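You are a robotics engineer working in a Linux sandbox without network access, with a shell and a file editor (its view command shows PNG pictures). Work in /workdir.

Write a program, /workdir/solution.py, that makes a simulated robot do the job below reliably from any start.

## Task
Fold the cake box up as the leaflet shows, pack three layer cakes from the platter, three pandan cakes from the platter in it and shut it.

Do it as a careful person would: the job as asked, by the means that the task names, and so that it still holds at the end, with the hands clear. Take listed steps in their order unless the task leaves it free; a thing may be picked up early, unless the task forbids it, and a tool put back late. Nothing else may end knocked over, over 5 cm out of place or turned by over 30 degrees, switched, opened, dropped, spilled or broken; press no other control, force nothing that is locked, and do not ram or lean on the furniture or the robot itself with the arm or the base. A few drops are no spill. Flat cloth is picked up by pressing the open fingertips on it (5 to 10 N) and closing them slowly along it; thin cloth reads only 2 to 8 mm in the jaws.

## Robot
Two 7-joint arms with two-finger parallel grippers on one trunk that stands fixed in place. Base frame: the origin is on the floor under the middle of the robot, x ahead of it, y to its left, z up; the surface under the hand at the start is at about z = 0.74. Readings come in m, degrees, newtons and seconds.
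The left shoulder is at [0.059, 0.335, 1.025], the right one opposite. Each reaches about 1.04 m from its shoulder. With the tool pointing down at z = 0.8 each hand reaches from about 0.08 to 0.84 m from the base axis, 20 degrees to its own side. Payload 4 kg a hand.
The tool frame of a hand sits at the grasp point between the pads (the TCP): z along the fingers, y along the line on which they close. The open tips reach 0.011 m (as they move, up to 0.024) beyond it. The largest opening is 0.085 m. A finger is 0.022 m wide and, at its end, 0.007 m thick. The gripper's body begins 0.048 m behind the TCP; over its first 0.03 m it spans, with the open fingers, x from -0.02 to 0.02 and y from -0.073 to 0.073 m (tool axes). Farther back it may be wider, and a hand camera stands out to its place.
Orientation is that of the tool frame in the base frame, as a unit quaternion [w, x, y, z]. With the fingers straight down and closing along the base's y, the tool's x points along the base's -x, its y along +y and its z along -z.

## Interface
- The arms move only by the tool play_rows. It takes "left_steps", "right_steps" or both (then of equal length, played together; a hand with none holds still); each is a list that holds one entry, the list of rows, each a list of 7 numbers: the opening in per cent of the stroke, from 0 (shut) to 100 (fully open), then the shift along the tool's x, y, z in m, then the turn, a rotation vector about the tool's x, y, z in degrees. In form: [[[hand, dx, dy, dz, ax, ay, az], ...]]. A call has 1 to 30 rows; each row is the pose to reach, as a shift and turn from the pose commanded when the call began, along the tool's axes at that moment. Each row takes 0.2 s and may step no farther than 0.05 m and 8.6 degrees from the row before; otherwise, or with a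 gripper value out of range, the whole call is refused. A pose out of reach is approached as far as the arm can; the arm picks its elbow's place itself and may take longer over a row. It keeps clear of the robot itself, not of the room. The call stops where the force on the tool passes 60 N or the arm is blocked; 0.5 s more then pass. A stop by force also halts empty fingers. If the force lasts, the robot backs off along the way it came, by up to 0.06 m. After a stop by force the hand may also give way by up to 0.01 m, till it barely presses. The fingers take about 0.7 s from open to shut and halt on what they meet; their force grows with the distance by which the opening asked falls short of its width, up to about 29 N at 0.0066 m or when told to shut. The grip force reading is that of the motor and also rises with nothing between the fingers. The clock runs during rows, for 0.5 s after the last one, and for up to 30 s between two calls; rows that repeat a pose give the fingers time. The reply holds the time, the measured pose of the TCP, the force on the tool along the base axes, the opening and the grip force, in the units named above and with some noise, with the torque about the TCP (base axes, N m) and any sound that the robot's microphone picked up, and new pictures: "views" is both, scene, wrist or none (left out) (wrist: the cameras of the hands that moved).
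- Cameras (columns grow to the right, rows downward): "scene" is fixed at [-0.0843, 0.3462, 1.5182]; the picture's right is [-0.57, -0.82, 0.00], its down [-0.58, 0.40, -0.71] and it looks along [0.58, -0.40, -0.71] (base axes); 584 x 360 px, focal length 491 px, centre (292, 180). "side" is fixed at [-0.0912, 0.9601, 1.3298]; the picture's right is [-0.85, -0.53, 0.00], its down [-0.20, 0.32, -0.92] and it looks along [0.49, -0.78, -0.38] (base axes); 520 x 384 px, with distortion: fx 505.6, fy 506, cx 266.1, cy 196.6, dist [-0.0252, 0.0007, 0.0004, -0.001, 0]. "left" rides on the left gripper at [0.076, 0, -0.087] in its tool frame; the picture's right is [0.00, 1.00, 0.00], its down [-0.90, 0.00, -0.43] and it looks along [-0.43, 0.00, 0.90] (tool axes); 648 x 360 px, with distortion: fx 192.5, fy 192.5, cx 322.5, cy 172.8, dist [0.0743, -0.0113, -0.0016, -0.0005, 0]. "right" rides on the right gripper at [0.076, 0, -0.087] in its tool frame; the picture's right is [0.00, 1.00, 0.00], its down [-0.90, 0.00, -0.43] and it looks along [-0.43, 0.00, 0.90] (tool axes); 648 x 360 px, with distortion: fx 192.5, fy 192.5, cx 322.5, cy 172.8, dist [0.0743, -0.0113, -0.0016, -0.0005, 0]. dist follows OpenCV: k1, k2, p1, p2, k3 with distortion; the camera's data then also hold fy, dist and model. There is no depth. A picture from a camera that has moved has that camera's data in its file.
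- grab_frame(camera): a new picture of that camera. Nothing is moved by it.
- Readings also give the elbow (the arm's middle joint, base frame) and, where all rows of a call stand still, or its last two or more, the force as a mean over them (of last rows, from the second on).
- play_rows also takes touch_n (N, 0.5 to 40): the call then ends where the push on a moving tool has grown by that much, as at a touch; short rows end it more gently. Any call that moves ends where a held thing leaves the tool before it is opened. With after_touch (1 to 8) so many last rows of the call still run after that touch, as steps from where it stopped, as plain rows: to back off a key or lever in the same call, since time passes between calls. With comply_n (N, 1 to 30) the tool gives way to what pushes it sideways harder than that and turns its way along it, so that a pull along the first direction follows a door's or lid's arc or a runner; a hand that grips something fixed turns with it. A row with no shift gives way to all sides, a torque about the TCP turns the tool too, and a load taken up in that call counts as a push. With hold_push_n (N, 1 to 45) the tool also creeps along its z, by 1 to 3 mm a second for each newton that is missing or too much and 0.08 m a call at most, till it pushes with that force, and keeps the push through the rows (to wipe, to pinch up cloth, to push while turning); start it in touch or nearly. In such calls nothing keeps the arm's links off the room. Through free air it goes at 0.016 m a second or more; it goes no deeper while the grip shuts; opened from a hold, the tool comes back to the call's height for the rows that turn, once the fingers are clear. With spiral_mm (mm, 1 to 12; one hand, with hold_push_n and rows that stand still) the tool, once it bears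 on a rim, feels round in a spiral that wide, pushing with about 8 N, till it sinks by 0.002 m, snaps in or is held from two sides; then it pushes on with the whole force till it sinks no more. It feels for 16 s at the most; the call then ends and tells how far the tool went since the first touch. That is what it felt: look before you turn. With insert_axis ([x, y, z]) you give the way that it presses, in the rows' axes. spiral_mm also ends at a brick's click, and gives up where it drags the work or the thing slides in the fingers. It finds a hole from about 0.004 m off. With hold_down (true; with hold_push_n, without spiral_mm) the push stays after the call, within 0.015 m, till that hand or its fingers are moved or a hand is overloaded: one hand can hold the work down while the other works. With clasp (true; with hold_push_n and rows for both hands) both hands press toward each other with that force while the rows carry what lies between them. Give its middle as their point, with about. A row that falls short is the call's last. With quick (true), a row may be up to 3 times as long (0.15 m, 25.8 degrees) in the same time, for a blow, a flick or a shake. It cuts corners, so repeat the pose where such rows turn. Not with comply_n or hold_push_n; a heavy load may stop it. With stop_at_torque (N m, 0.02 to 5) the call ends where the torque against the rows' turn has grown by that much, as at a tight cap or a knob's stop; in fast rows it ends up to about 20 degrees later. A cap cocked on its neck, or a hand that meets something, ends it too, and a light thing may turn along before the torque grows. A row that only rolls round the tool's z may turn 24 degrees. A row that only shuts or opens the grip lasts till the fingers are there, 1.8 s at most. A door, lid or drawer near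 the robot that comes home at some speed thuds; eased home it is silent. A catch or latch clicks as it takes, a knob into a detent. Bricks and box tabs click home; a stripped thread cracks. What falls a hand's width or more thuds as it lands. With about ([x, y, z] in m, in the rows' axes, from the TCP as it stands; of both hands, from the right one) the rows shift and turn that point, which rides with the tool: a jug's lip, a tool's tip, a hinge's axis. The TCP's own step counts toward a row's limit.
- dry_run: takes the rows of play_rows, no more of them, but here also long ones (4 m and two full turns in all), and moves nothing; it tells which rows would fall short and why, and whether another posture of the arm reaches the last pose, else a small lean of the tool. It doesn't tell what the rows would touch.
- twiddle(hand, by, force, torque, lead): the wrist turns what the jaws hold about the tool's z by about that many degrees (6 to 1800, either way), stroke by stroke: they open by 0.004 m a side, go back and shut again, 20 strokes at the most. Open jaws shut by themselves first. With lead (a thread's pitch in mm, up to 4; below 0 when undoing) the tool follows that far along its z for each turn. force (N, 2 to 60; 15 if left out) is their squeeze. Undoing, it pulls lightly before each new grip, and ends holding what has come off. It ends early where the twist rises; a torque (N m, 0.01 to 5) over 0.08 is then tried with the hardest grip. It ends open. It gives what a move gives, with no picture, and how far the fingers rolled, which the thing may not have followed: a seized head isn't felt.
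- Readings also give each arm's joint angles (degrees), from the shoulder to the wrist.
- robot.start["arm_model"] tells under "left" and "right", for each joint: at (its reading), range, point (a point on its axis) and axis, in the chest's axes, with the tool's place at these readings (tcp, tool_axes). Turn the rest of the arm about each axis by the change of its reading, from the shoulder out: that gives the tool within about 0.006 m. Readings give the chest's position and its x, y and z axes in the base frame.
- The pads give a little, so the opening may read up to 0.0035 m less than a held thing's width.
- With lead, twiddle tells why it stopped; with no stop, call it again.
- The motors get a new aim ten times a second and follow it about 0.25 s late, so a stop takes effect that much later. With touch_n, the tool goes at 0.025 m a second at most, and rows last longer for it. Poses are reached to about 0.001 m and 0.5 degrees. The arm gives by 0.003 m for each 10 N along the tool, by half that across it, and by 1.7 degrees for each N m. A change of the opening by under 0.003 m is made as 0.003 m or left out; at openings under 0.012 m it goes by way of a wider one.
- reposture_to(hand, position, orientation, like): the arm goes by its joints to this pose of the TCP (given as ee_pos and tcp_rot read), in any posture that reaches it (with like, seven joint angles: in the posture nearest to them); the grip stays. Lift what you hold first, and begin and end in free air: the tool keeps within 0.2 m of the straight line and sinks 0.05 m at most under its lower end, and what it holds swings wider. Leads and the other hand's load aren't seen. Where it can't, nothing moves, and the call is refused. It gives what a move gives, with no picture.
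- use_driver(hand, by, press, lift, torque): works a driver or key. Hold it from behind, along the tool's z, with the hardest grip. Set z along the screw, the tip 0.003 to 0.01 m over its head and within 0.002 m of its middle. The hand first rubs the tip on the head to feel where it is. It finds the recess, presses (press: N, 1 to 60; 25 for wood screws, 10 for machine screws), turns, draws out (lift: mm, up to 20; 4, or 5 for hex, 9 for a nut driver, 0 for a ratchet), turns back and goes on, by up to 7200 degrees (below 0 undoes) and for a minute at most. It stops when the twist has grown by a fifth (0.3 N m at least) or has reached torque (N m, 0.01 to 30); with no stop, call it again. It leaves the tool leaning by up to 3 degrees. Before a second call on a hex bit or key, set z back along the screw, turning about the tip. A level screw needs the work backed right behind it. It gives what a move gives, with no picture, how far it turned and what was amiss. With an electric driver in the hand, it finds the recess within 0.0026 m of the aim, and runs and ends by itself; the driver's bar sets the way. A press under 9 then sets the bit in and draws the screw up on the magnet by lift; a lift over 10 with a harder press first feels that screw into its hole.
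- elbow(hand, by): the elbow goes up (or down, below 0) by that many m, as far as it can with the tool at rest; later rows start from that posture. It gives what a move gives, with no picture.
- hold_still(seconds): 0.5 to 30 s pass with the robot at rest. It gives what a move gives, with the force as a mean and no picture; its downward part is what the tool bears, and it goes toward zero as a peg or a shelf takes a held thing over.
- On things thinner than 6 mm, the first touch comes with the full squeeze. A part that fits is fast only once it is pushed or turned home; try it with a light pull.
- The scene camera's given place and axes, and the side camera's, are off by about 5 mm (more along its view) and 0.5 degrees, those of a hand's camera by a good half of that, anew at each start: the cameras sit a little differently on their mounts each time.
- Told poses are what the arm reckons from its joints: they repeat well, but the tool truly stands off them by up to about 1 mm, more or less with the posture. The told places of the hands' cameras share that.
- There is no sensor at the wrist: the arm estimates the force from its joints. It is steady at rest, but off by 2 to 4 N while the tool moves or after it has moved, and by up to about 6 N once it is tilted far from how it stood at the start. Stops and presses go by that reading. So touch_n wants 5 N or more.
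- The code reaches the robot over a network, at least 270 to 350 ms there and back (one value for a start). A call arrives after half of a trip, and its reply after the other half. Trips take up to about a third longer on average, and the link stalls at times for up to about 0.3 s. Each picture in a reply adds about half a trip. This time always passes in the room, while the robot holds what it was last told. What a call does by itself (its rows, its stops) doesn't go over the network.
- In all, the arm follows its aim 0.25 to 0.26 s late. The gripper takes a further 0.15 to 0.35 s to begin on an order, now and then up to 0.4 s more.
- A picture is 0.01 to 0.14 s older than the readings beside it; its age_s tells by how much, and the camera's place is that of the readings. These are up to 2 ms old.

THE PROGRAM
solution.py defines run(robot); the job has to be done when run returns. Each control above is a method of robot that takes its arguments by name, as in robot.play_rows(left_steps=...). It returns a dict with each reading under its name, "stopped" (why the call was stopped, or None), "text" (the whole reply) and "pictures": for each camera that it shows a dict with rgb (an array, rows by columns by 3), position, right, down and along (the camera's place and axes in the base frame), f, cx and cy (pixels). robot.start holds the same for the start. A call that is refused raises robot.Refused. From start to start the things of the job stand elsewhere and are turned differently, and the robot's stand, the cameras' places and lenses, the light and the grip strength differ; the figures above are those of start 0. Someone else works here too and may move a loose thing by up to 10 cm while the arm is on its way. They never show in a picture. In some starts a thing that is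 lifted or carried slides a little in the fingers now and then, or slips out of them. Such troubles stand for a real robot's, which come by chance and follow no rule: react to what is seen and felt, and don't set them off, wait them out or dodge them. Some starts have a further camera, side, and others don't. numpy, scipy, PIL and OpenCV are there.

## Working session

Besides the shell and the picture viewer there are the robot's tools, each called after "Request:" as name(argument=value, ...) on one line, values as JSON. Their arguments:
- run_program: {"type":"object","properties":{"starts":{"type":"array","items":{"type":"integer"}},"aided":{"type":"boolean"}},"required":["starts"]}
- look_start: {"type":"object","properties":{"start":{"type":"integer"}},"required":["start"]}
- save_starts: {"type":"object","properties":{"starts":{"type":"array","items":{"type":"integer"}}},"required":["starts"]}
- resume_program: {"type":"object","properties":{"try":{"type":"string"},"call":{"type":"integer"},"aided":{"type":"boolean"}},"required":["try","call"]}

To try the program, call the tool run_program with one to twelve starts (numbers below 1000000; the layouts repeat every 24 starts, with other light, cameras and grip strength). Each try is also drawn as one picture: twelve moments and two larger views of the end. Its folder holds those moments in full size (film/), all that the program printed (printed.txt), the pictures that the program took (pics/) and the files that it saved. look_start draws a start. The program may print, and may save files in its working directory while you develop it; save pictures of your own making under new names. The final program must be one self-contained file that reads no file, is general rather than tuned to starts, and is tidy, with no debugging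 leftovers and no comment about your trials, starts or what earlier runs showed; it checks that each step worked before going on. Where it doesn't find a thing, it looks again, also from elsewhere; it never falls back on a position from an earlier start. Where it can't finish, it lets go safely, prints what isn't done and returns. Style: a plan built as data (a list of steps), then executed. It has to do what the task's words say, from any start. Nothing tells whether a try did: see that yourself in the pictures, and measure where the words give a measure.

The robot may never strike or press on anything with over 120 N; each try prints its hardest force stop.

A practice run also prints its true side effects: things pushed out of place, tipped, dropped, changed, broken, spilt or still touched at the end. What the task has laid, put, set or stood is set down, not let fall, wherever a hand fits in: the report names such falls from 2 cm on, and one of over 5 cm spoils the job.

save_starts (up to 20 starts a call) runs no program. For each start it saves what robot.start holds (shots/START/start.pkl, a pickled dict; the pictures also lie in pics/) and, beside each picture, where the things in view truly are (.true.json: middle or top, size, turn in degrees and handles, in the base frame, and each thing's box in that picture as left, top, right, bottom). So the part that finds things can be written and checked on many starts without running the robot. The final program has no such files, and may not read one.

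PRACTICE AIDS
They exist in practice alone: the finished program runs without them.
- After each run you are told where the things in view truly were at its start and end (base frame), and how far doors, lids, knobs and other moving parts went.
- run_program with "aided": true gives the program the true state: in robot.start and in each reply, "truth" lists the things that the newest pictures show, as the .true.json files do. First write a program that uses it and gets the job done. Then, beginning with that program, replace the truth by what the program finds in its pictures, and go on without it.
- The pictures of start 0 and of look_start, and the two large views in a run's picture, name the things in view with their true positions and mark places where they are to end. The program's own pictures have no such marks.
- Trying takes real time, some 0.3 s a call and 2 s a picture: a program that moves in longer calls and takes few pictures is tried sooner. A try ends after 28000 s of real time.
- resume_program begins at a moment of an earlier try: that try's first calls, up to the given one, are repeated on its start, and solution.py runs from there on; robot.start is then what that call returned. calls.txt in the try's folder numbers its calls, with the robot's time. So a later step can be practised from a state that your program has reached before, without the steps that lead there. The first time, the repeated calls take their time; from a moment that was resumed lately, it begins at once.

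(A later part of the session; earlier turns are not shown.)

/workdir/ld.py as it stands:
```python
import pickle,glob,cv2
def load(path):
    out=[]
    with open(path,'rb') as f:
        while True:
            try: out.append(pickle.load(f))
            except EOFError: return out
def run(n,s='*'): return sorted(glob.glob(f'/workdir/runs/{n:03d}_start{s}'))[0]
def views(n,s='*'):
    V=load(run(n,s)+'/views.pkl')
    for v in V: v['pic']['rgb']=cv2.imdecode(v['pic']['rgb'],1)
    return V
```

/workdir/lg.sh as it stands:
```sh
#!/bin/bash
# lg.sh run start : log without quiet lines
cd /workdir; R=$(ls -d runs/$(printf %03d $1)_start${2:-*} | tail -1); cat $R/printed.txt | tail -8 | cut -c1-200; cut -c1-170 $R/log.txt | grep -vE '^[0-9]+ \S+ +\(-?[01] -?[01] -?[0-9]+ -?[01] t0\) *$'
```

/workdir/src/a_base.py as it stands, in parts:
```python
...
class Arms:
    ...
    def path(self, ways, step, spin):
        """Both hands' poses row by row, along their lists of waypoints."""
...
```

```bash
cd /workdir; cat > /tmp/sl.py <<'E'
import sys; sys.path.insert(0,'/workdir')
from ld import *
import numpy as np
L=load(run(56,3)+'/log.pkl')
for k,r in L:
    if k in (404,405,406,407,421,422,423,425,438,439,440,450,451,452,453):
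        c=[t for t in r['truth'] if t['name'].endswith(' cake')]
        c=min(c,key=lambda t:np.linalg.norm(np.array(t['centre'])-r['left_ee_pos']))
        print(k,r['clock'],r['left_width'],r['left_gripper_force'],np.round(r['left_ee_pos'],4),{a:c[a] for a in c if a not in('name','box')}, r['left_wrist_force'])
for k,r in L:
    if k in (422,): print(r['text'][:1500])
E
python3 /tmp/sl.py
```

```text
404 824.8 0.0536 0.1 [0.4324 0.1769 0.8048] {'centre': [0.433, 0.176, 0.755], 'size': [0.04, 0.039, 0.021], 'yaw': -25.0, 'tilt': 0, 'foot_top_z': [0.744, 0.765]} [1.8, 1.5, 1.1]
405 826.9 0.0536 0.1 [0.4325 0.176  0.7732] {'centre': [0.433, 0.176, 0.755], 'size': [0.04, 0.039, 0.021], 'yaw': -25.0, 'tilt': 0, 'foot_top_z': [0.744, 0.765]} [0.6, 2.2, 1.2]
406 828.4 0.0363 2.4 [0.4325 0.176  0.7759] {'centre': [0.433, 0.176, 0.755], 'size': [0.04, 0.039, 0.021], 'yaw': -23.0, 'tilt': 0, 'foot_top_z': [0.744, 0.765]} [-0.2, 3.4, 1.6]
407 830.0 0.0363 1.6 [0.4323 0.1761 0.8372] {'centre': [0.432, 0.176, 0.816], 'size': [0.04, 0.039, 0.021], 'yaw': -23.0, 'tilt': 0, 'foot_top_z': [0.805, 0.826]} [-1.3, 2.8, -0.1]
421 851.6 0.0544 0.1 [0.4625 0.2397 0.7725] {'centre': [0.463, 0.239, 0.755], 'size': [0.04, 0.039, 0.021], 'yaw': 25.0, 'tilt': 0, 'foot_top_z': [0.744, 0.765]} [0.3, 1.4, 0.5]
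422 853.1 0.0353 17.3 [0.4624 0.2396 0.7759] {'centre': [0.462, 0.24, 0.755], 'size': [0.04, 0.039, 0.021], 'yaw': 25.0, 'tilt': 0, 'foot_top_z': [0.744, 0.765]} [0.7, 4.1, 1.1]
423 854.0 0.0363 1.0 [0.4624 0.2397 0.787 ] {'centre': [0.462, 0.24, 0.763], 'size': [0.04, 0.039, 0.021], 'yaw': 25.0, 'tilt': 1, 'foot_top_z': [0.752, 0.774]} [0.3, 1.0, 0.9]
425 858.2 0.0363 0.9 [ 0.4047 -0.0362  0.8372] {'centre': [0.405, -0.036, 0.814], 'size': [0.04, 0.039, 0.021], 'yaw': 30.0, 'tilt': 1, 'foot_top_z': [0.803, 0.824]} [1.6, 2.9, -0.1]
438 877.3 0.0544 0.0 [0.4918 0.3027 0.7732] {'centre': [0.492, 0.303, 0.755], 'size': [0.04, 0.039, 0.021], 'yaw': 75.0, 'tilt': 0, 'foot_top_z': [0.744, 0.765]} [0.2, 2.4, 1.1]
439 878.7 0.0357 12.4 [0.4919 0.3028 0.7765] {'centre': [0.492, 0.303, 0.755], 'size': [0.04, 0.039, 0.021], 'yaw': 75.0, 'tilt': 0, 'foot_top_z': [0.744, 0.765]} [-0.4, 1.9, 0.6]
440 879.7 0.0363 0.0 [0.4924 0.3028 0.7924] {'centre': [0.492, 0.303, 0.755], 'size': [0.04, 0.039, 0.021], 'yaw': 75.0, 'tilt': 0, 'foot_top_z': [0.744, 0.765]} [2.8, 2.4, 1.3]
450 894.6 0.054 0.0 [0.4913 0.3033 0.7732] {'centre': [0.492, 0.303, 0.755], 'size': [0.04, 0.039, 0.021], 'yaw': 75.0, 'tilt': 0, 'foot_top_z': [0.744, 0.765]} [1.1, 1.3, -0.9]
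451 896.7 0.0359 0.0 [0.4917 0.3031 0.776 ] {'centre': [0.492, 0.303, 0.755], 'size': [0.04, 0.039, 0.021], 'yaw': 75.0, 'tilt': 0, 'foot_top_z': [0.744, 0.765]} [0.0, 1.4, 1.1]
452 897.7 0.0363 0.2 [0.4917 0.3032 0.7761] {'centre': [0.492, 0.303, 0.755], 'size': [0.04, 0.039, 0.021], 'yaw': 75.0, 'tilt': 0, 'foot_top_z': [0.744, 0.765]} [0.0, 1.5, 0.8]
453 899.5 0.0363 0.3 [0.4925 0.303  0.8375] {'centre': [0.492, 0.303, 0.816], 'size': [0.04, 0.039, 0.021], 'yaw': 75.0, 'tilt': 0, 'foot_top_z': [0.805, 0.827]} [0.3, 1.0, -1.0]
clock: 853.1
left_ee_pos: [0.4624, 0.2396, 0.7759]
left_tcp_rot: [-0.001, -0.676, 0.737, 0.001]
left_wrist_force: [0.7, 4.1, 1.1]
left_mean force: [0.93, 3.58, 0.74]
left_ft_torque: [-0.68, 0.14, -0.12]
left_width: 0.0353
left_gripper_force: 17.3
left_joint angles: [-12.5, 44.4, -37.2, 111.5, 42.3, 38.8, 43.6]
left_elbow: [0.3429, 0.4, 1.328]
right_ee_pos: [0.4611, -0.1776, 0.9988]
right_tcp_rot: [-0.002, 1.0, -0.001, 0.002]
right_wrist_force: [-0.6, 1.3, 1.6]
right_mean force: [-0.6, 1.28, 1.65]
right_ft_torque: [0.01, -0.09, 0.08]
right_width: 0.0
right_gripper_force: 29.0
right_joint angles: [15.8, 19.0, -6.5, 92.5, 2.2, 68.3, -22.9]
right_elbow: [0.193, -0.2982, 1.4229]
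left joints allow a turn about the tool's z of: [160.0, -320.0]
chest position: [0.0002, -0.0, 1.0248]
chest axes: [[1.0, 0.0, 0.0], [0.0, 1.0, 0.0], [0.0, 0.0, 1.0]]
```

```bash
cd /workdir; ./lg.sh 56 3 | sed -n '/## pack layer cake 1/,/## pack layer cake 3/p' | cut -c1-130; echo; ./lg.sh 56 17 | sed -n '/## lift the lid/,/## pack pandan cake 3/p' | grep -v ':60[45] \|:610 \|:62[01] '| cut -c1-130
```

```text
## pack layer cake 1
346 TRY 0
347 pack_cake:604  (0 0 1 0 t0)  cake[  -4.    5. -121.] t0 w44.7 g0.1 
348 pack_cake:604  (0 0 1 0 t0)  cake[  -1.    0. -107.] t0 w44.3 g0.0 
349 pack_cake:605  (0 0 1 0 t0)  cake[ -0.   1. -52.] t0 w44.7 g0.1 
351 pack_cake:610  (0 0 1 0 t0)  cake[ -0.   0. -53.] t0 w44.3 g0.0 
352 pack_cake:611  (0 0 1 0 t0)  cake[  1.  -1. -20.] t0 w44.3 g0.0 
353 pack_cake:612  (0 0 1 0 t0) l-1,-0,5 cake[ -1.   1. -23.] t0 w26.9 g3.0 
354 pack_cake:613  (0 0 1 0 t0)  cake[ -2.   1. -22.] t0 w26.9 g2.8 
355 pack_cake:616  (0 0 1 0 t0)  cake[  2.   1. -23.] t0 w26.9 g2.4 
356 pack_cake:616 BW=34 (0 0 1 0 t0)  cake[  2.   1. -23.] t0 w26.9 g2.9 
358 pack_cake:619  (0 0 1 0 t0)  cake[  2.   1. -23.] t0 w26.9 g3.2 
359 pack_cake:620  (0 0 1 0 t0)  cake[  1.   0. -22.] t0 w35.7 g0.1 
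360 pack_cake:621  (0 0 1 0 t0)  cake[  2.  -0. -84.] t0 w35.7 g0.0 
   -> True 0.436 0.008 180.0 FW=89 TOP=88 IW=179 RS=90 LS=90 RFE=90 LFE=90 RBE=90 LBE=90 BW=34 RW=92 LW=92 FL=68 elb [ 0.19 -0.3  
## pack layer cake 2
364 TRY 0
365 pack_cake:604  (0 0 1 0 t0)  cake[  -0.    5. -113.] t0 w44.3 g0.1 
366 pack_cake:604  (0 0 1 0 t0)  cake[   0.    1. -106.] t0 w44.3 g0.0 
367 pack_cake:605  (0 0 1 0 t0)  cake[  1.   1. -51.] t0 w44.3 g0.0 
369 pack_cake:610  (0 0 1 0 t0)  cake[  1.   0. -52.] t0 w44.3 g0.2 
370 pack_cake:611  (0 0 1 0 t0)  cake[  0.   0. -20.] t0 w44.3 g0.0 
371 pack_cake:612  (0 0 1 0 t0)  cake[  1.   0. -22.] t0 w26.0 g4.8 
372 pack_cake:613  (0 0 1 0 t0)  cake[  1.   0. -22.] t0 w26.0 g4.1 
373 pack_cake:616  (0 0 1 0 t0)  cake[ -1.   0. -22.] t0 w26.0 g3.6 
374 pack_cake:616  (0 0 1 0 t0)  cake[ -1.   1. -21.] t0 w26.0 g4.3 
376 pack_cake:619  (0 0 1 0 t0)  cake[ -1.   1. -22.] t0 w26.0 g3.8 
377 pack_cake:620  (0 0 1 0 t0)  cake[ -1.   1. -22.] t0 w34.9 g0.1 
378 pack_cake:621  (0 0 1 0 t0)  cake[ -1.   1. -83.] t0 w34.9 g0.0 
   -> True 0.436 0.008 180.0 FW=89 TOP=88 IW=179 RS=90 LS=90 RFE=90 LFE=90 RBE=90 LBE=90 BW=34 RW=92 LW=92 FL=68 elb [ 0.19 -0.3  
## pack layer cake 3

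## lift the lid
332 TRY 0
337 pinch:745 IW=91 (-0 2 4 0 t2)  
338 lift_lid:571  (0 -4 24 0 t15)  
339 lift_lid:572  (1 -4 24 0 t15)  
340 lift_lid:573 LID=4 (-0 1 6 0 t2)  
341 lift_lid:574 LID=12 (-0 2 7 0 t3)  
342 lift_lid:576  (-0 1 6 0 t2)  
343 lift_lid:578 TOP=87 (0 0 1 0 t0)  
345 park:687 LID=-1 (0 0 1 0 t0)  
   -> True 0.431 -0.153 179.0 FW=89 TOP=87 IW=179 RS=90 LS=90 RFE=90 LFE=90 RBE=90 LBE=91 BW=33 RW=91 LW=92 FL=68 elb [ 0.16 -0.33
## pack layer cake 1
347 TRY 0
352 pack_cake:611  (0 0 1 0 t0) l2,-3,4 cake[  0.   1. -12.] t0 w44.7 g1.1 
353 MOVED layer cake [0.475 0.074 0.755] tilt 0
353 MOVED layer cake [0.409 0.099 0.755] tilt 0
353 MOVED pandan cake [0.384 0.034 0.754] tilt 0
353 MOVED pandan cake [0.45  0.009 0.754] tilt 0
353 MOVED pandan cake [ 0.515 -0.016  0.754] tilt 0
353 MOVED platter [0.462 0.043 0.746] tilt 0
353 pack_cake:612  (0 0 1 0 t0)  cake[  1.   0. -13.] t1 w27.6 g3.8 
354 pack_cake:613  (0 0 1 0 t0)  cake[  1.  -0. -13.] t1 w27.3 g2.8 
355 pack_cake:616 BW=34 (0 0 1 0 t0)  cake[  1.  -1. -13.] t3 w27.3 g2.7 
357 pack_cake:619  (0 0 1 0 t0)  cake[  2.  -1. -13.] t3 w27.3 g2.8 
   -> True 0.431 -0.153 179.0 FW=89 TOP=87 IW=179 RS=90 LS=90 RFE=90 LFE=90 RBE=90 LBE=91 BW=33 RW=91 LW=92 FL=68 elb [ 0.16 -0.33
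## pack layer cake 2
363 TRY 0
368 pack_cake:611  (0 0 1 0 t0) l2,-1,7 cake[  0.   1. -12.] t0 w44.7 g1.8 
369 MOVED layer cake [0.421 0.093 0.755] tilt 0
369 MOVED pandan cake [0.396 0.027 0.754] tilt 0
369 MOVED pandan cake [0.461 0.003 0.754] tilt 0
369 MOVED pandan cake [ 0.527 -0.022  0.754] tilt 0
369 MOVED platter [0.47  0.038 0.746] tilt 0
369 pack_cake:612  (0 0 1 0 t0) l1,-1,7 cake[  1.   0. -13.] t1 w27.3 g4.3 
370 pack_cake:613  (0 0 1 0 t0)  cake[  1.   1. -13.] t1 w27.3 g2.9 
371 pack_cake:616  (0 0 1 0 t0)  cake[  1.  -1. -13.] t3 w27.3 g3.9 
373 pack_cake:619  (0 0 1 0 t0)  cake[  1.   0. -12.] t3 w27.3 g3.1 
   -> True 0.431 -0.153 179.0 FW=89 TOP=87 IW=179 RS=90 LS=90 RFE=90 LFE=90 RBE=90 LBE=91 BW=33 RW=91 LW=92 FL=68 elb [ 0.16 -0.33
## pack layer cake 3
379 TRY 0
384 pack_cake:611  (0 0 1 0 t0)  cake[  1.   1. -12.] t0 w44.5 g0.4 stopped in row 1 (left hand): the force on the tool changed by
388 TRY 1
393 pack_cake:611  (0 0 1 0 t0)  cake[ -0.  -0. -20.] t0 w44.5 g0.0 
394 pack_cake:612  (0 0 1 0 t0)  cake[ -1.   0. -22.] t0 w26.8 g3.6 
395 pack_cake:613  (0 0 1 0 t0)  cake[ -0.  -0. -22.] t0 w27.3 g3.3 
396 pack_cake:616  (0 0 1 0 t0)  cake[ -1.   0. -21.] t0 w27.3 g3.5 
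398 pack_cake:619  (0 0 1 0 t0)  cake[ -1.   0. -21.] t0 w27.3 g3.5 
   -> True 0.431 -0.153 179.0 FW=89 TOP=87 IW=179 RS=90 LS=90 RFE=90 LFE=90 RBE=90 LBE=91 BW=33 RW=91 LW=92 FL=68 elb [ 0.16 -0.33
## pack pandan cake 1
404 TRY 0
409 pack_cake:611  (0 0 1 0 t0)  cake[ -1.  -0. -19.] t0 w53.6 g0.0 
410 pack_cake:612  (0 0 1 0 t0)  cake[ -0.  -1. -22.] t0 w37.2 g2.7 
411 pack_cake:613  (0 0 1 0 t0)  cake[ -1.  -2. -21.] t0 w37.2 g2.5 
412 pack_cake:616  (0 0 1 0 t0)  cake[  1.  -2. -21.] t0 w37.2 g2.2 
414 pack_cake:619  (0 0 1 0 t0)  cake[  1.  -1. -21.] t0 w37.2 g2.3 
   -> True 0.431 -0.153 179.0 FW=89 TOP=87 IW=179 RS=90 LS=90 RFE=90 LFE=90 RBE=90 LBE=91 BW=33 RW=91 LW=92 FL=68 elb [ 0.16 -0.33
## pack pandan cake 2
420 TRY 0
425 pack_cake:611  (0 0 1 0 t0)  cake[ -1.  -1. -18.] t0 w54.3 g0.1 
426 pack_cake:612  (0 0 1 0 t0)  cake[ -0.  -1. -22.] t0 w35.9 g3.0 
427 pack_cake:613  (0 0 1 0 t0)  cake[ -0.  -2. -23.] t0 w35.9 g2.2 
428 pack_cake:616  (0 0 1 0 t0)  cake[  0.  -1. -22.] t1 w35.9 g2.9 
430 pack_cake:619  (0 0 1 0 t0)  cake[  1.  -2. -22.] t0 w35.9 g2.4 
   -> True 0.431 -0.153 179.0 FW=89 TOP=87 IW=179 RS=90 LS=90 RFE=90 LFE=90 RBE=90 LBE=91 BW=33 RW=91 LW=92 FL=68 elb [ 0.16 -0.33
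## pack pandan cake 3
```

```bash
cd /workdir; ./lg.sh 56 21 | sed -n '1,12p;/## move the tray/,$p' | cut -c1-190 | head -90
```

```text
lay the blank ready: the left hand fell short
raise the right wing: stopped in row 7 (left hand): the arm was blocked; the commanded pose is now the measured one
raise the right wing: stopped in row 7 (left hand): the arm was blocked; the commanded pose is now the measured one
fold the right wing: the hands would touch
fold the right wing: the hands would touch
fold the right wing: the hands would touch
Not done: fold the right wing; move the tray; raise the left wing; fold the left wing; raise the flap; fold the flap; lift the lid; pack layer cake 1; pack layer cake 2; pack layer cake 3; p
1 survey:300 reposture_to  (519 -319 1 168 t0)  
2 survey:300 reposture_to  (519 -319 1 168 t0)  
3 survey:300  (519 -319 1 168 t0)  
6 survey:304  (0 0 1 0 t0)  left hand out of reach, approached as far as the arm can: row 13 (row 13: joint 4 at its end (1 is at the shoulder); short by 0.029 m and 6.0 
## lay the blank ready
## move the tray
223 TRY 0
227 pinch:745 IW=87 (-0 1 2 0 t0)  
228 slide_tray:542  (-44 -106 4 2 t0)  
229 slide_tray:543 TOP=92 (-44 -106 2 2 t0)  
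   -> True 0.478 -0.221 180.0 FW=89 TOP=92 IW=179 RS=90 LS=90 RFE=90 LFE=90 RBE=91 LBE=91 elb [ 0.21 -0.37  1.42]
## raise the right wing
233 TRY 0
239 raise_edge:395  (0 0 2 0 t0) l-0,-0,20 
240 raise_edge:396  (0 0 2 0 t0)  stopped in row 7 (left hand): the arm was blocked; the commanded pose is now the measured one
244 TRY 1
250 raise_edge:395  (0 1 2 0 t0) l-1,-2,20 
251 raise_edge:396  (0 1 2 0 t0)  stopped in row 7 (left hand): the arm was blocked; the commanded pose is now the measured one
255 TRY 2
261 raise_edge:395  (0 0 2 0 t0) l3,-7,26 
262 raise_edge:396  (0 0 2 0 t0) l3,-8,28 
263 raise_edge:400  (-6 1 2 0 t0) l-4,-1,26 r13,2,0 
264 raise_edge:401 RW=38 (-12 1 2 2 t0) l-10,3,23 r19,-3,7 
265 raise_edge:402 RW=16 (-11 1 2 1 t0) l-8,1,24 
266 raise_edge:405 RW=59 (-11 1 2 1 t0) l-8,1,24 r5,0,-1 
267 raise_edge:408 RW=27 (-11 1 2 1 t0) l-8,1,24 
268 raise_edge:410  (2 -1 2 1 t0)  
   -> True 0.487 -0.220 181.0 FW=89 TOP=92 IW=179 RS=90 LS=90 RFE=90 LFE=90 RBE=91 LBE=91 RW=27 elb [ 0.22 -0.37  1.41]
## fold the right wing
272 TRY 0
277 fold_edge:428  (0 1 2 0 t0) l5,-7,21 
278 fold_edge:429 RW=131 (0 1 2 1 t0) l1,-5,19 r5,0,1 
279 park:686 RW=67 (-4 0 2 2 t0)  
282 TRY 1
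287 fold_edge:428  (0 1 2 0 t0) l4,-8,20 
288 fold_edge:429 RW=133 (0 1 2 1 t0) l1,-5,18 r3,1,4 
289 park:686 RW=71 (-1 0 2 1 t0)  
292 TRY 2
297 fold_edge:428  (0 1 2 0 t0) l5,-8,21 
298 fold_edge:429 RW=133 (0 1 2 0 t0) l2,-7,20 r4,1,3 
299 park:686 RW=73 (-3 -1 2 2 t0)  
   -> False 0.495 -0.219 186.0 FW=89 TOP=91 IW=179 RS=90 LS=90 RFE=90 LFE=90 RBE=91 LBE=91 RW=73 elb [ 0.23 -0.41  1.4 ]
```

```bash
cd /workdir; cat > /tmp/dr.py <<'E'
import sys; sys.path.insert(0,'/workdir')
from ld import *
import numpy as np
from scipy.spatial.transform import Rotation as Ro
for s in (2,3,5,8,17,18,21):
    V=load(run(56,s)+'/views.pkl'); out=[]; al=[]
    for v in V:
        if v['who']!='grab': continue
        p,R,*_=v['aim'][v['cam']]; c=v['pic']
        d=np.array(c['position'])-(p+R@[0.076,0,-0.087]); 
        Rc=np.array([c['right'],c['down'],c['along']]).T; R0=R@np.array([[0,1,0],[-.9,0,-.43],[-.43,0,.9]]).T
        out.append((v['n'],v['cam'],d*1000,Ro.from_matrix(Rc@R0.T).as_rotvec(degrees=True),R,v['step']))
    for cam in('left','right'):
        O=[o for o in out if o[1]==cam]; D=np.array([o[4].T@o[2] for o in O]); m=np.median(D,0); A=np.array([o[4].T@o[3] for o in O]); ma=np.median(A,0)
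        print(s,cam,'med',m.round(1),'sd',np.median(abs(D-m),0).round(2),'ang',np.median(abs(A-ma),0).round(2),[(o[0],(d-m).round(0).tolist(),round(np.linalg.norm(a-ma),1)) for o,d,a in zip(O,D,A) if np.linalg.norm(d-m)>2.5 or np.linalg.norm(a-ma)>1][:6])
E
python3 /tmp/dr.py
```

```text
2 left med [-0.4  1.5  0.9] sd [0.43 0.22 0.3 ] ang [0.09 0.1  0.12] []
2 right med [-1.  -0.1  0.8] sd [0.53 0.35 0.35] ang [0.11 0.06 0.08] []
3 left med [-1.3 -0.6  1.2] sd [0.4  0.35 0.4 ] ang [0.04 0.08 0.09] [(7, [3.0, -1.0, -1.0], np.float64(0.4))]
3 right med [ 0.8 -0.6  0.8] sd [0.35 0.27 0.3 ] ang [0.05 0.14 0.05] []
5 left med [-0.7 -0.7  1. ] sd [0.27 0.4  0.3 ] ang [0.12 0.08 0.14] []
5 right med [ 1.1 -1.   0.5] sd [0.4 0.3 0.3] ang [0.07 0.08 0.07] [(5, [-1.0, 3.0, 0.0], np.float64(0.3))]
8 left med [1.8 0.9 0.8] sd [0.26 0.43 0.4 ] ang [0.09 0.11 0.1 ] []
8 right med [0.3 1.6 1. ] sd [0.31 0.3  0.3 ] ang [0.03 0.11 0.05] [(5, [0.0, -3.0, 0.0], np.float64(0.2))]
17 left med [1.6 0.4 1. ] sd [0.65 0.58 0.55] ang [0.2  0.12 0.09] [(272, [7.0, 10.0, 16.0], np.float64(2.3)), (289, [6.0, 11.0, 13.0], np.float64(2.4)), (302, [6.0, 10.0, 13.0], np.float64(2.1)), (319, [7.0, 10.0, 13.0], np.float64(2.2)), (331, [7.0, 9.0, 13.0], np.float64(2.2)), (346, [8.0, 10.0, 13.0], np.float64(2.4))]
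17 right med [0.2 1.  0.9] sd [0.44 0.45 0.45] ang [0.06 0.09 0.11] []
18 left med [-0.3  1.2  0.6] sd [0.47 0.44 0.3 ] ang [0.1  0.09 0.12] []
18 right med [-0.6 -0.2  0.8] sd [0.26 0.22 0.3 ] ang [0.06 0.12 0.1 ] []
21 left med [1.5 0.7 1.2] sd [1.1  1.36 1.05] ang [0.2  0.2  0.29] [(7, [-26.0, 22.0, -5.0], np.float64(6.0)), (11, [13.0, 34.0, -5.0], np.float64(6.0)), (21, [4.0, -2.0, 7.0], np.float64(6.0)), (32, [6.0, 12.0, 7.0], np.float64(5.9)), (49, [-12.0, -5.0, 0.0], np.float64(6.0)), (243, [8.0, 9.0, 15.0], np.float64(2.2))]
21 right med [-0.1  1.3  0.4] sd [0.51 0.25 0.65] ang [0.09 0.08 0.08] [(5, [0.0, -3.0, -0.0], np.float64(0.1))]
```

```bash
cd /workdir; cat mock2.py; cat lay.py | head -30; cat > /tmp/k.py <<'E'
import sys; sys.path.insert(0,'/workdir')
from ld import *
L=load(run(56,21)+'/log.pkl')
for k,r in L:
    if k in (6,240): print({a:b for a,b in r.items() if a not in('truth','text') and not a.startswith(('right_','chest'))}); print(r['text'][:400])
E
python3 /tmp/k.py
```

```text
"""offline check of reach and hand gaps: every step once, at the ideal box places"""
import sys,pickle,json,glob,os,numpy as np
from kin import Kin
src=open('/workdir/solution.py').read(); exec(compile(src,'/workdir/solution.py','exec'))
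class M:
    def __init__(s,st):
        s.start=st; s.st=dict(st); s.t=0; s.n=0; s.K={h:Kin(st,h) for h in HANDS}; s.worst={}
    def play_rows(s,**k):
        s.n+=1; fr=sys._getframe(1)
        while fr.f_back and isinstance(fr.f_locals.get('self'),Arms): fr=fr.f_back
        tag=f'{fr.f_code.co_name}:{fr.f_lineno}'; PP={}
        for h in HANDS:
            w,x,y,z=s.st[h+'_tcp_rot']; R=Rotation.from_quat([x,y,z,w]).as_matrix(); p=np.array(s.st[h+'_ee_pos'])
            if h+'_steps' not in k: PP[h]=[Pose(p,R,s.st[h+'_width']*1000)]*30; continue
            rows=np.array(k[h+'_steps'][0]); assert len(rows)<=30; n=len(rows)
            d=np.diff(np.vstack([np.zeros(7),rows]),axis=0); assert np.linalg.norm(d[:,1:4],axis=1).max()<=0.0501,tag
            Q=Rotation.from_rotvec(np.vstack([np.zeros(3),rows[:,4:]]),degrees=True); assert np.degrees((Q[:-1].inv()*Q[1:]).magnitude()).max()<=8.6,tag
            PP[h]=[Pose(p+R@r[1:4],R@Rotation.from_rotvec(r[4:],degrees=True).as_matrix(),r[0]*0.85) for r in rows]
            for P in PP[h]:
                W=P.p-P.R[:,2]*0.3095; D=np.linalg.norm(W-[0.059,0.335*(1 if h=='left' else -1),1.025])
                if D>0.715: s.note(tag,h+' far',D)
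                if D<0.258: s.note(tag,h+' near',-D)
                C,r=hand_balls(P); s.lf=max(getattr(s,'lf',(0,''))[0:2],((C[:,0]+r*1.15-(C[:,2]-0.74)*0.577).max(),tag)); s.wall=min(getattr(s,'wall',(0,'')),((C[:,1]-r).min(),tag))
            P=PP[h][-1]; q=Rotation.from_matrix(P.R).as_quat(); s.st[h+'_ee_pos']=P.p; s.st[h+'_tcp_rot']=[q[3],*q[:3]]; s.st[h+'_width']=P.width/1000
            s.st[h+'_joint angles']=s.K[h].ik(P.p,P.R,s.st[h+'_joint angles'])[0]
            if 'hold_push_n' in k: s.fix=h
        G=min(hand_gap(a,b) for a,b in zip(PP['left'][:n],PP['right'][:n]))
        if G<0.006: s.note(tag,'gap',-G)
        s.t+=n*0.2+0.8; s.st['stopped']=None; return dict(s.st)
    def note(s,tag,k,v): s.worst[tag,k]=max(s.worst.get((tag,k),-9),v)
    def __getattr__(s,n):
        if n in('lf','wall'): raise AttributeError
        return lambda **k: dict(s.st)
def bear(self,hand,force,rise=0,keep=False): self.go(**{hand:raised(self.aim[hand],rise)})
Arms.bear=bear; _Job.pinch=lambda s,pose: s.arms.go(left=[pose,pose._replace(width=0)])
_Job.check_box=lambda s,h:0; Arms.tip=lambda s,h: np.zeros(3)
for n in map(int,sys.argv[1:]):
    st=pickle.load(open(f'/workdir/shots/{n}/start.pkl','rb')); T={}
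    for f in glob.glob(f'/workdir/shots/{n}/pics/*.true.json'):
        for t in json.load(open(f))['things']: T[t['name']]=t
    m=M(st); job=_Job(m); t=T['platter']; F=Frame(*t['centre'][:2],t['yaw']); k=np.linspace(-1,1,40)
    job.platter=np.array([F.point((75*a,120*b,0)) for u in k for a,b in((u,1),(u,-1),(1,u),(-1,u))]); job.box=Frame(*T['cake box']['centre'][:2],T['cake box']['yaw']); job.angles={'front wall':27}; job.park()
    job.approach=lambda poses: (job.arms.travel(**poses(job.box)),job.box)[1]
    for step in PLAN:
        if 'pack' in step.name: continue
        try: step.act(job,0); job.angles={'front wall':27}; job.park()
        except Trouble as e:
            import traceback; print('  ',step.name,e,[f.lineno for f in traceback.extract_tb(e.__traceback__)][1:3]); job.angles={'front wall':27}; job.park()
    print(n,'flat y %.3f tray y %.3f calls %d time %d'%(job.flat_place().y,job.tray_place(0.478).y,m.n,m.t),'leaf %.3f %s wall %.3f %s'%(*m.lf,*m.wall))
    print('    ','; '.join(f'{t} {k} {abs(v)*1000 if k!="gap" else -v*1000:.0f}' for (t,k),v in m.worst.items()))
import json,glob,numpy as np
for n in range(24):
    T={}; nc=set()
    for f in glob.glob(f'/workdir/shots/{n}/pics/*.true.json'):
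        for t in json.load(open(f))['things']:
            T[t['name']]=t
            if 'cake' in t['name'] and 'box' not in t['name']: nc.add(tuple(t['centre'][:2]))
    b=T['cake box']
    if 'platter' not in T: print(n,'box',np.round(b['centre'][:2],3),round(b['yaw']%360),'no platter',sorted(nc)); continue
    t=T['platter']; a=np.radians(t['yaw']); R=np.array([[np.cos(a),-np.sin(a)],[np.sin(a),np.cos(a)]])
    C=np.array([[75,120],[75,-120],[-75,120],[-75,-120]])/1000@R.T+t['centre'][:2]; C=C[np.argsort(C[:,1])]
    print(n,'box',np.round(b['centre'][:2],3),round(b['yaw']%360),'platter',np.round(t['centre'][:2],3),round(t['yaw']),'low corners',np.round(C[:2],3).tolist(),len(nc))
{'stopped': None, 'clock': 10.6, 'left_ee_pos': [0.5417, -0.1462, 1.0032], 'left_tcp_rot': [-0.001, -0.588, 0.809, -0.002], 'left_wrist_force': [-0.4, -1.2, 0.0], 'left_ft_torque': [0.14, -0.03, 0.07], 'left_width': 0.0, 'left_gripper_force': 25.3, 'left_joint angles': [44.2, 65.8, -10.9, 3.0, 10.5, 110.9, 63.1], 'left_elbow': [0.3389, 0.066, 1.1979], 'left hand out of reach, approached as far as the arm can': 'row 13 (row 13: joint 4 at its end (1 is at the shoulder); short by 0.029 m and 6.0 degrees)', "left joints allow a turn about the tool's z of": [110.0, -240.0], "right joints allow a turn about the tool's z of": [330.0, -130.0]}
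clock: 10.6
left_ee_pos: [0.5417, -0.1462, 1.0032]
left_tcp_rot: [-0.001, -0.588, 0.809, -0.002]
left_wrist_force: [-0.4, -1.2, 0.0]
left_ft_torque: [0.14, -0.03, 0.07]
left_width: 0.0
left_gripper_force: 25.3
left_joint angles: [44.2, 65.8, -10.9, 3.0, 10.5, 110.9, 63.1]
left_elbow: [0.3389, 0.066, 1.1979]
left hand out of reach, approached as far as the arm can: row 13 (row 13: joint 4 at its en
{'stopped': 'stopped in row 7 (left hand): the arm was blocked; the commanded pose is now the measured one', 'clock': 498.0, 'left_ee_pos': [0.5003, -0.3982, 0.7689], 'left_tcp_rot': [-0.205, -0.675, 0.676, -0.211], 'left_wrist_force': [0.0, 0.8, 1.5], 'left_mean force': [0.61, 1.18, 25.07], 'left_ft_torque': [-0.32, 0.18, -0.08], 'left_width': 0.0, 'left_gripper_force': 22.1, 'left_joint angles': [47.8, 77.1, -16.1, 32.2, -8.7, 44.9, 47.1], 'left_elbow': [0.3389, 0.0301, 1.1201], "left joints allow a turn about the tool's z of": [140.0, -230.0], 'stops so far': 1, 'stopped in row 7 (left hand)': 'the arm was blocked; the commanded pose is now the measured one'}
clock: 498.0
left_ee_pos: [0.5003, -0.3982, 0.7689]
left_tcp_rot: [-0.205, -0.675, 0.676, -0.211]
left_wrist_force: [0.0, 0.8, 1.5]
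left_mean force: [0.61, 1.18, 25.07]
left_ft_torque: [-0.32, 0.18, -0.08]
left_width: 0.0
left_gripper_force: 22.1
left_joint angles: [47.8, 77.1, -16.1, 32.2, -8.7, 44.9, 47.1]
left_elbow: [0.3389, 0.0301, 1.1201]
right_ee_pos: [0.3303, -0.4221, 0.7628]
right_tcp_rot
```

```bash
cd /workdir; time python3 mock2.py 21 17 2 2>&1 | cut -c1-900; python3 lay.py | cut -c1-130
```

```text
21 flat y -0.327 tray y -0.220 calls 246 time 571 leaf 0.638 raise_edge:405 wall -0.778 <lambda>:43
     park:687 left far 742; <lambda>:43 left far 729; fold_edge:432 left far 719; park:686 left far 724; fold_edge:427 left far 718; fold_edge:428 left far 719; fold_edge:429 left far 719; fold_edge:432 gap -1; fold_edge:433 gap -0; fold_edge:435 left far 718
17 flat y -0.273 tray y -0.160 calls 246 time 567 leaf 0.638 raise_edge:405 wall -0.717 <lambda>:43
     fold_edge:432 gap -1; fold_edge:433 gap 1; park:686 left far 718
2 flat y -0.165 tray y -0.031 calls 246 time 563 leaf 0.638 raise_edge:405 wall -0.591 lift_lid:571
     fold_edge:432 gap 0; fold_edge:433 gap 2; fold_edge:429 gap 4
0 box [ 0.507 -0.184] 201 platter [0.436 0.171] -84 low corners [[0.324, 0.084], [0.563, 0.109]] 6
1 box [ 0.479 -0.254] 182 no platter [(0.46, 0.049), (0.463, -0.021), (0.529, 0.053), (0.533, -0.017), (0.599, 0.056), (0.603, -0.
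2 box [ 0.491 -0.181] 171 platter [0.458 0.143] 94 low corners [[0.344, 0.06], [0.583, 0.077]] 6
3 box [ 0.48  -0.103] 198 platter [0.43  0.255] -25 low corners [[0.447, 0.115], [0.311, 0.178]] 6
4 box [ 0.507 -0.235] 159 platter [0.452 0.205] 115 low corners [[0.375, 0.086], [0.592, 0.188]] 6
5 box [ 0.444 -0.119] 214 no platter [(0.34, 0.294), (0.356, 0.226), (0.373, 0.158), (0.408, 0.311), (0.424, 0.243), (0.441, 0.175
6 box [ 0.389 -0.072] 174 no platter [(0.369, 0.257), (0.406, 0.316), (0.428, 0.22), (0.465, 0.279), (0.487, 0.182), (0.524, 0.242
7 box [ 0.569 -0.185] 197 platter [0.537 0.121] 107 low corners [[0.444, 0.014], [0.674, 0.084]] 6
8 box [ 0.445 -0.152] 172 no platter [(0.334, 0.21), (0.346, 0.141), (0.403, 0.222), (0.415, 0.153), (0.472, 0.234), (0.484, 0.165
9 box [ 0.522 -0.209] 196 platter [0.517 0.117] -115 low corners [[0.594, -0.002], [0.377, 0.1]] 6
10 box [ 0.448 -0.206] 181 no platter [(0.402, 0.235), (0.413, 0.166), (0.425, 0.097), (0.471, 0.246), (0.483, 0.177), (0.494, 0.1
11 box [ 0.47  -0.277] 206 no platter [(0.473, 0.08), (0.497, 0.015), (0.539, 0.105), (0.563, 0.039), (0.604, 0.129), (0.628, 0.06
12 box [ 0.488 -0.237] 161 no platter [(0.566, 0.133), (0.569, 0.063), (0.572, -0.007), (0.636, 0.137), (0.639, 0.067), (0.642, -0
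13 box [ 0.401 -0.13 ] 157 no platter [(0.36, 0.2), (0.37, 0.269), (0.429, 0.19), (0.439, 0.259), (0.498, 0.18), (0.508, 0.249)]
14 box [ 0.473 -0.287] 189 platter [0.506 0.079] 70 low corners [[0.593, -0.033], [0.368, 0.05]] 6
15 box [ 0.528 -0.189] 189 platter [0.52  0.196] -88 low corners [[0.403, 0.117], [0.643, 0.125]] 6
16 box [ 0.418 -0.111] 198 no platter [(0.382, 0.326), (0.385, 0.256), (0.387, 0.186), (0.452, 0.329), (0.455, 0.259), (0.457, 0.1
17 box [ 0.497 -0.301] 187 platter [0.454 0.045] -110 low corners [[0.541, -0.067], [0.316, 0.016]] 6
18 box [ 0.358 -0.169] 209 platter [0.43  0.129] 160 low corners [[0.459, -0.009], [0.318, 0.042]] 6
19 box [ 0.504 -0.165] 190 no platter [(0.285, 0.192), (0.332, 0.244), (0.337, 0.145), (0.379, 0.296), (0.384, 0.197), (0.431, 0.2
20 box [ 0.443 -0.093] 161 platter [0.41  0.261] 154 low corners [[0.425, 0.12], [0.29, 0.186]] 6
21 box [ 0.519 -0.319] 168 platter [ 0.591 -0.011] 113 low corners [[0.51, -0.127], [0.731, -0.033]] 6
22 box [ 0.452 -0.132] 177 platter [0.437 0.247] -128 low corners [[0.485, 0.114], [0.578, 0.232]] 6
23 box [ 0.531 -0.226] 166 no platter [(0.482, 0.083), (0.492, 0.014), (0.551, 0.093), (0.561, 0.024), (0.62, 0.103), (0.63, 0.034
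real	0m8.279s
user	0m7.288s
sys	0m0.082s
```

```bash
cd /workdir; cat > /tmp/vw.py <<'E'
import sys; sys.path.insert(0,'/workdir')
from ld import *
import numpy as np
V=views(56,8)
for i,v in enumerate(V):
    if i<8 or v['who']!='glance': print(i,v['n'],v['cam'][0],v['who'],v['step'],end=' | ')
E
python3 /tmp/vw.py; cat rect.py
```

```text
0 4 l grab  | 1 5 r grab  | 2 7 l grab  | 3 8 r grab  | 4 11 l grab  | 5 12 r grab  | 6 14 l glance lay the blank ready | 7 15 r glance lay the blank ready | 8 22 l grab lay the blank ready | 9 23 r grab lay the blank ready | 12 39 l grab raise the right side | 13 40 r grab raise the right side | 16 52 l grab fold the right side | 17 53 r grab fold the right side | 20 69 l grab raise the left side | 21 70 r grab raise the left side | 24 83 l grab fold the left side | 25 84 r grab fold the left side | 28 97 l grab fold the right back ear in | 29 98 r grab fold the right back ear in | 32 111 l grab fold the left back ear in | 33 112 r grab fold the left back ear in | 36 125 l grab fold the right front ear in | 37 126 r grab fold the right front ear in | 40 139 l grab fold the left front ear in | 41 140 r grab fold the left front ear in | 44 156 l grab raise the inner wall | 45 157 r grab raise the inner wall | 48 173 l grab roll the wall top | 49 174 r grab roll the wall top | 52 190 l grab raise the front wall | 53 191 r grab raise the front wall | 56 211 l grab lock the front wall | 57 212 r grab lock the front wall | 59 221 l grab move the tray | 60 222 r grab move the tray | 63 238 l grab raise the right wing | 64 239 r grab raise the right wing | 67 251 l grab fold the right wing | 68 252 r grab fold the right wing | 70 261 l grab move the tray | 71 262 r grab move the tray | 74 278 l grab raise the left wing | 75 279 r grab raise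 the left wing | 78 291 l grab fold the left wing | 79 292 r grab fold the left wing | 82 308 l grab raise the flap | 83 309 r grab raise the flap | 86 320 l grab fold the flap | 87 321 r grab fold the flap | 90 335 l grab lift the lid | 91 336 r grab lift the lid | 92 339 l cakes pack layer cake 1 | 94 351 l grab pack layer cake 1 | 95 352 r grab pack layer cake 1 | 96 355 l cakes pack layer cake 2 | 98 367 l grab pack layer cake 2 | 99 368 r grab pack layer cake 2 | 100 371 l cakes pack layer cake 3 | 102 383 l grab pack layer cake 3 | 103 384 r grab pack layer cake 3 | 104 387 l cakes pack pandan cake 1 | 106 399 l grab pack pandan cake 1 | 107 400 r grab pack pandan cake 1 | 108 403 l cakes pack pandan cake 2 | 110 415 l grab pack pandan cake 2 | 111 416 r grab pack pandan cake 2 | 112 419 l cakes pack pandan cake 3 | 113 422 l cakes pack pandan cake 3 | 115 434 l grab pack pandan cake 3 | 116 435 r grab pack pandan cake 3 | 119 450 l grab shut the lid | 120 451 r grab shut the lid | 123 466 l grab shut the lid | 124 467 r grab shut the lid | import pickle,cv2,numpy as np,sys
def unit(v): v=np.asarray(v,float); return v/np.linalg.norm(v)
def proj(p,X):
    d=X-p['position']; x=d@p['right'];y=d@p['down'];z=d@p['along']
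    x=x/z;y=y/z
    if 'dist' in p:
        k1,k2,p1,p2,k3=p['dist']; r2=x*x+y*y; k=1+k1*r2+k2*r2*r2+k3*r2**3
        x,y=x*k+2*p1*x*y+p2*(r2+2*x*x),y*k+p1*(r2+2*y*y)+2*p2*x*y
    return np.stack([p['f']*x+p['cx'],p.get('fy',p['f'])*y+p['cy']],-1)
```

```bash
cd /workdir; cat > /tmp/vw.py <<'E'
import sys; sys.path.insert(0,'/workdir')
from ld import *
import numpy as np
V=views(56,int(sys.argv[1])); I=list(map(int,sys.argv[2:]))
ims=[cv2.cvtColor(V[i]['pic']['rgb'],cv2.COLOR_RGB2BGR) for i in I]
cv2.imwrite('/tmp/m.png',np.vstack([np.hstack(ims[k:k+2]) for k in range(0,len(ims),2)]))
E
python3 /tmp/vw.py 8 0 1 2 3 4 5 40 41
```

```text
(no output)
```

View /tmp/m.png

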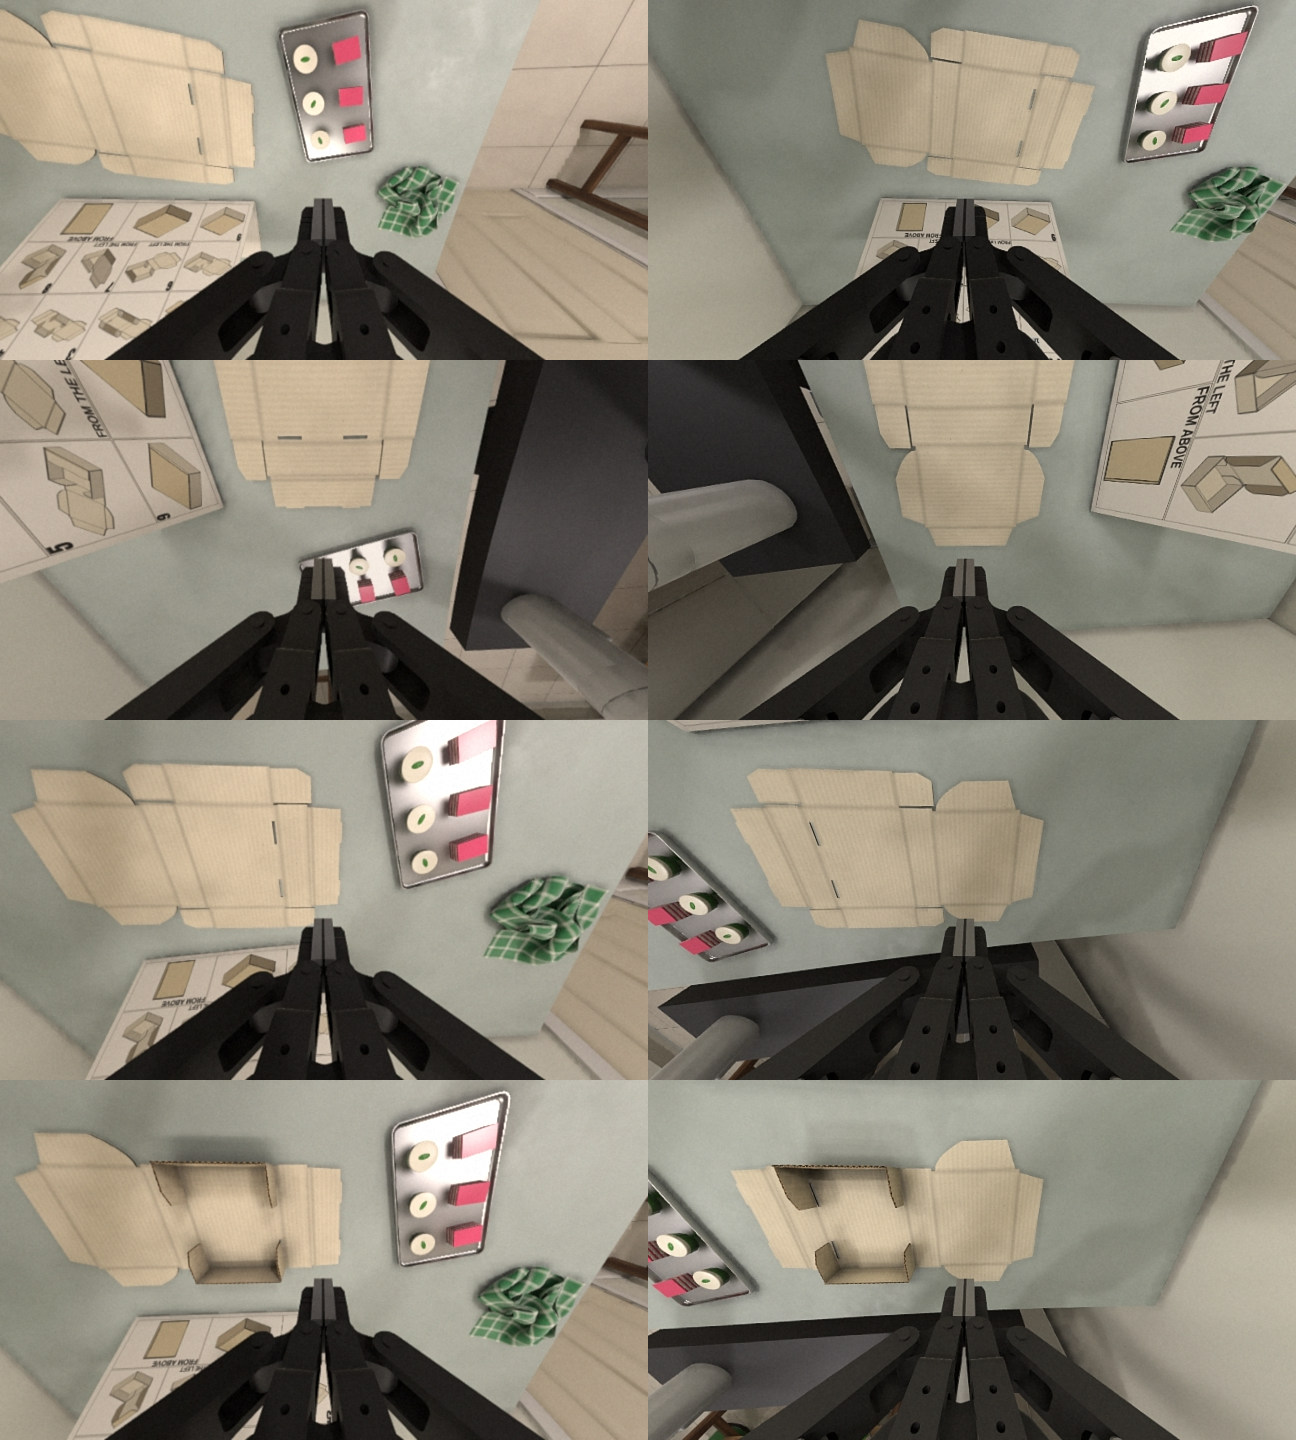

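```bash
cd /workdir; python3 /tmp/vw.py 8 52 53 67 68 90 91 123 124
```

```text
(no output)
```

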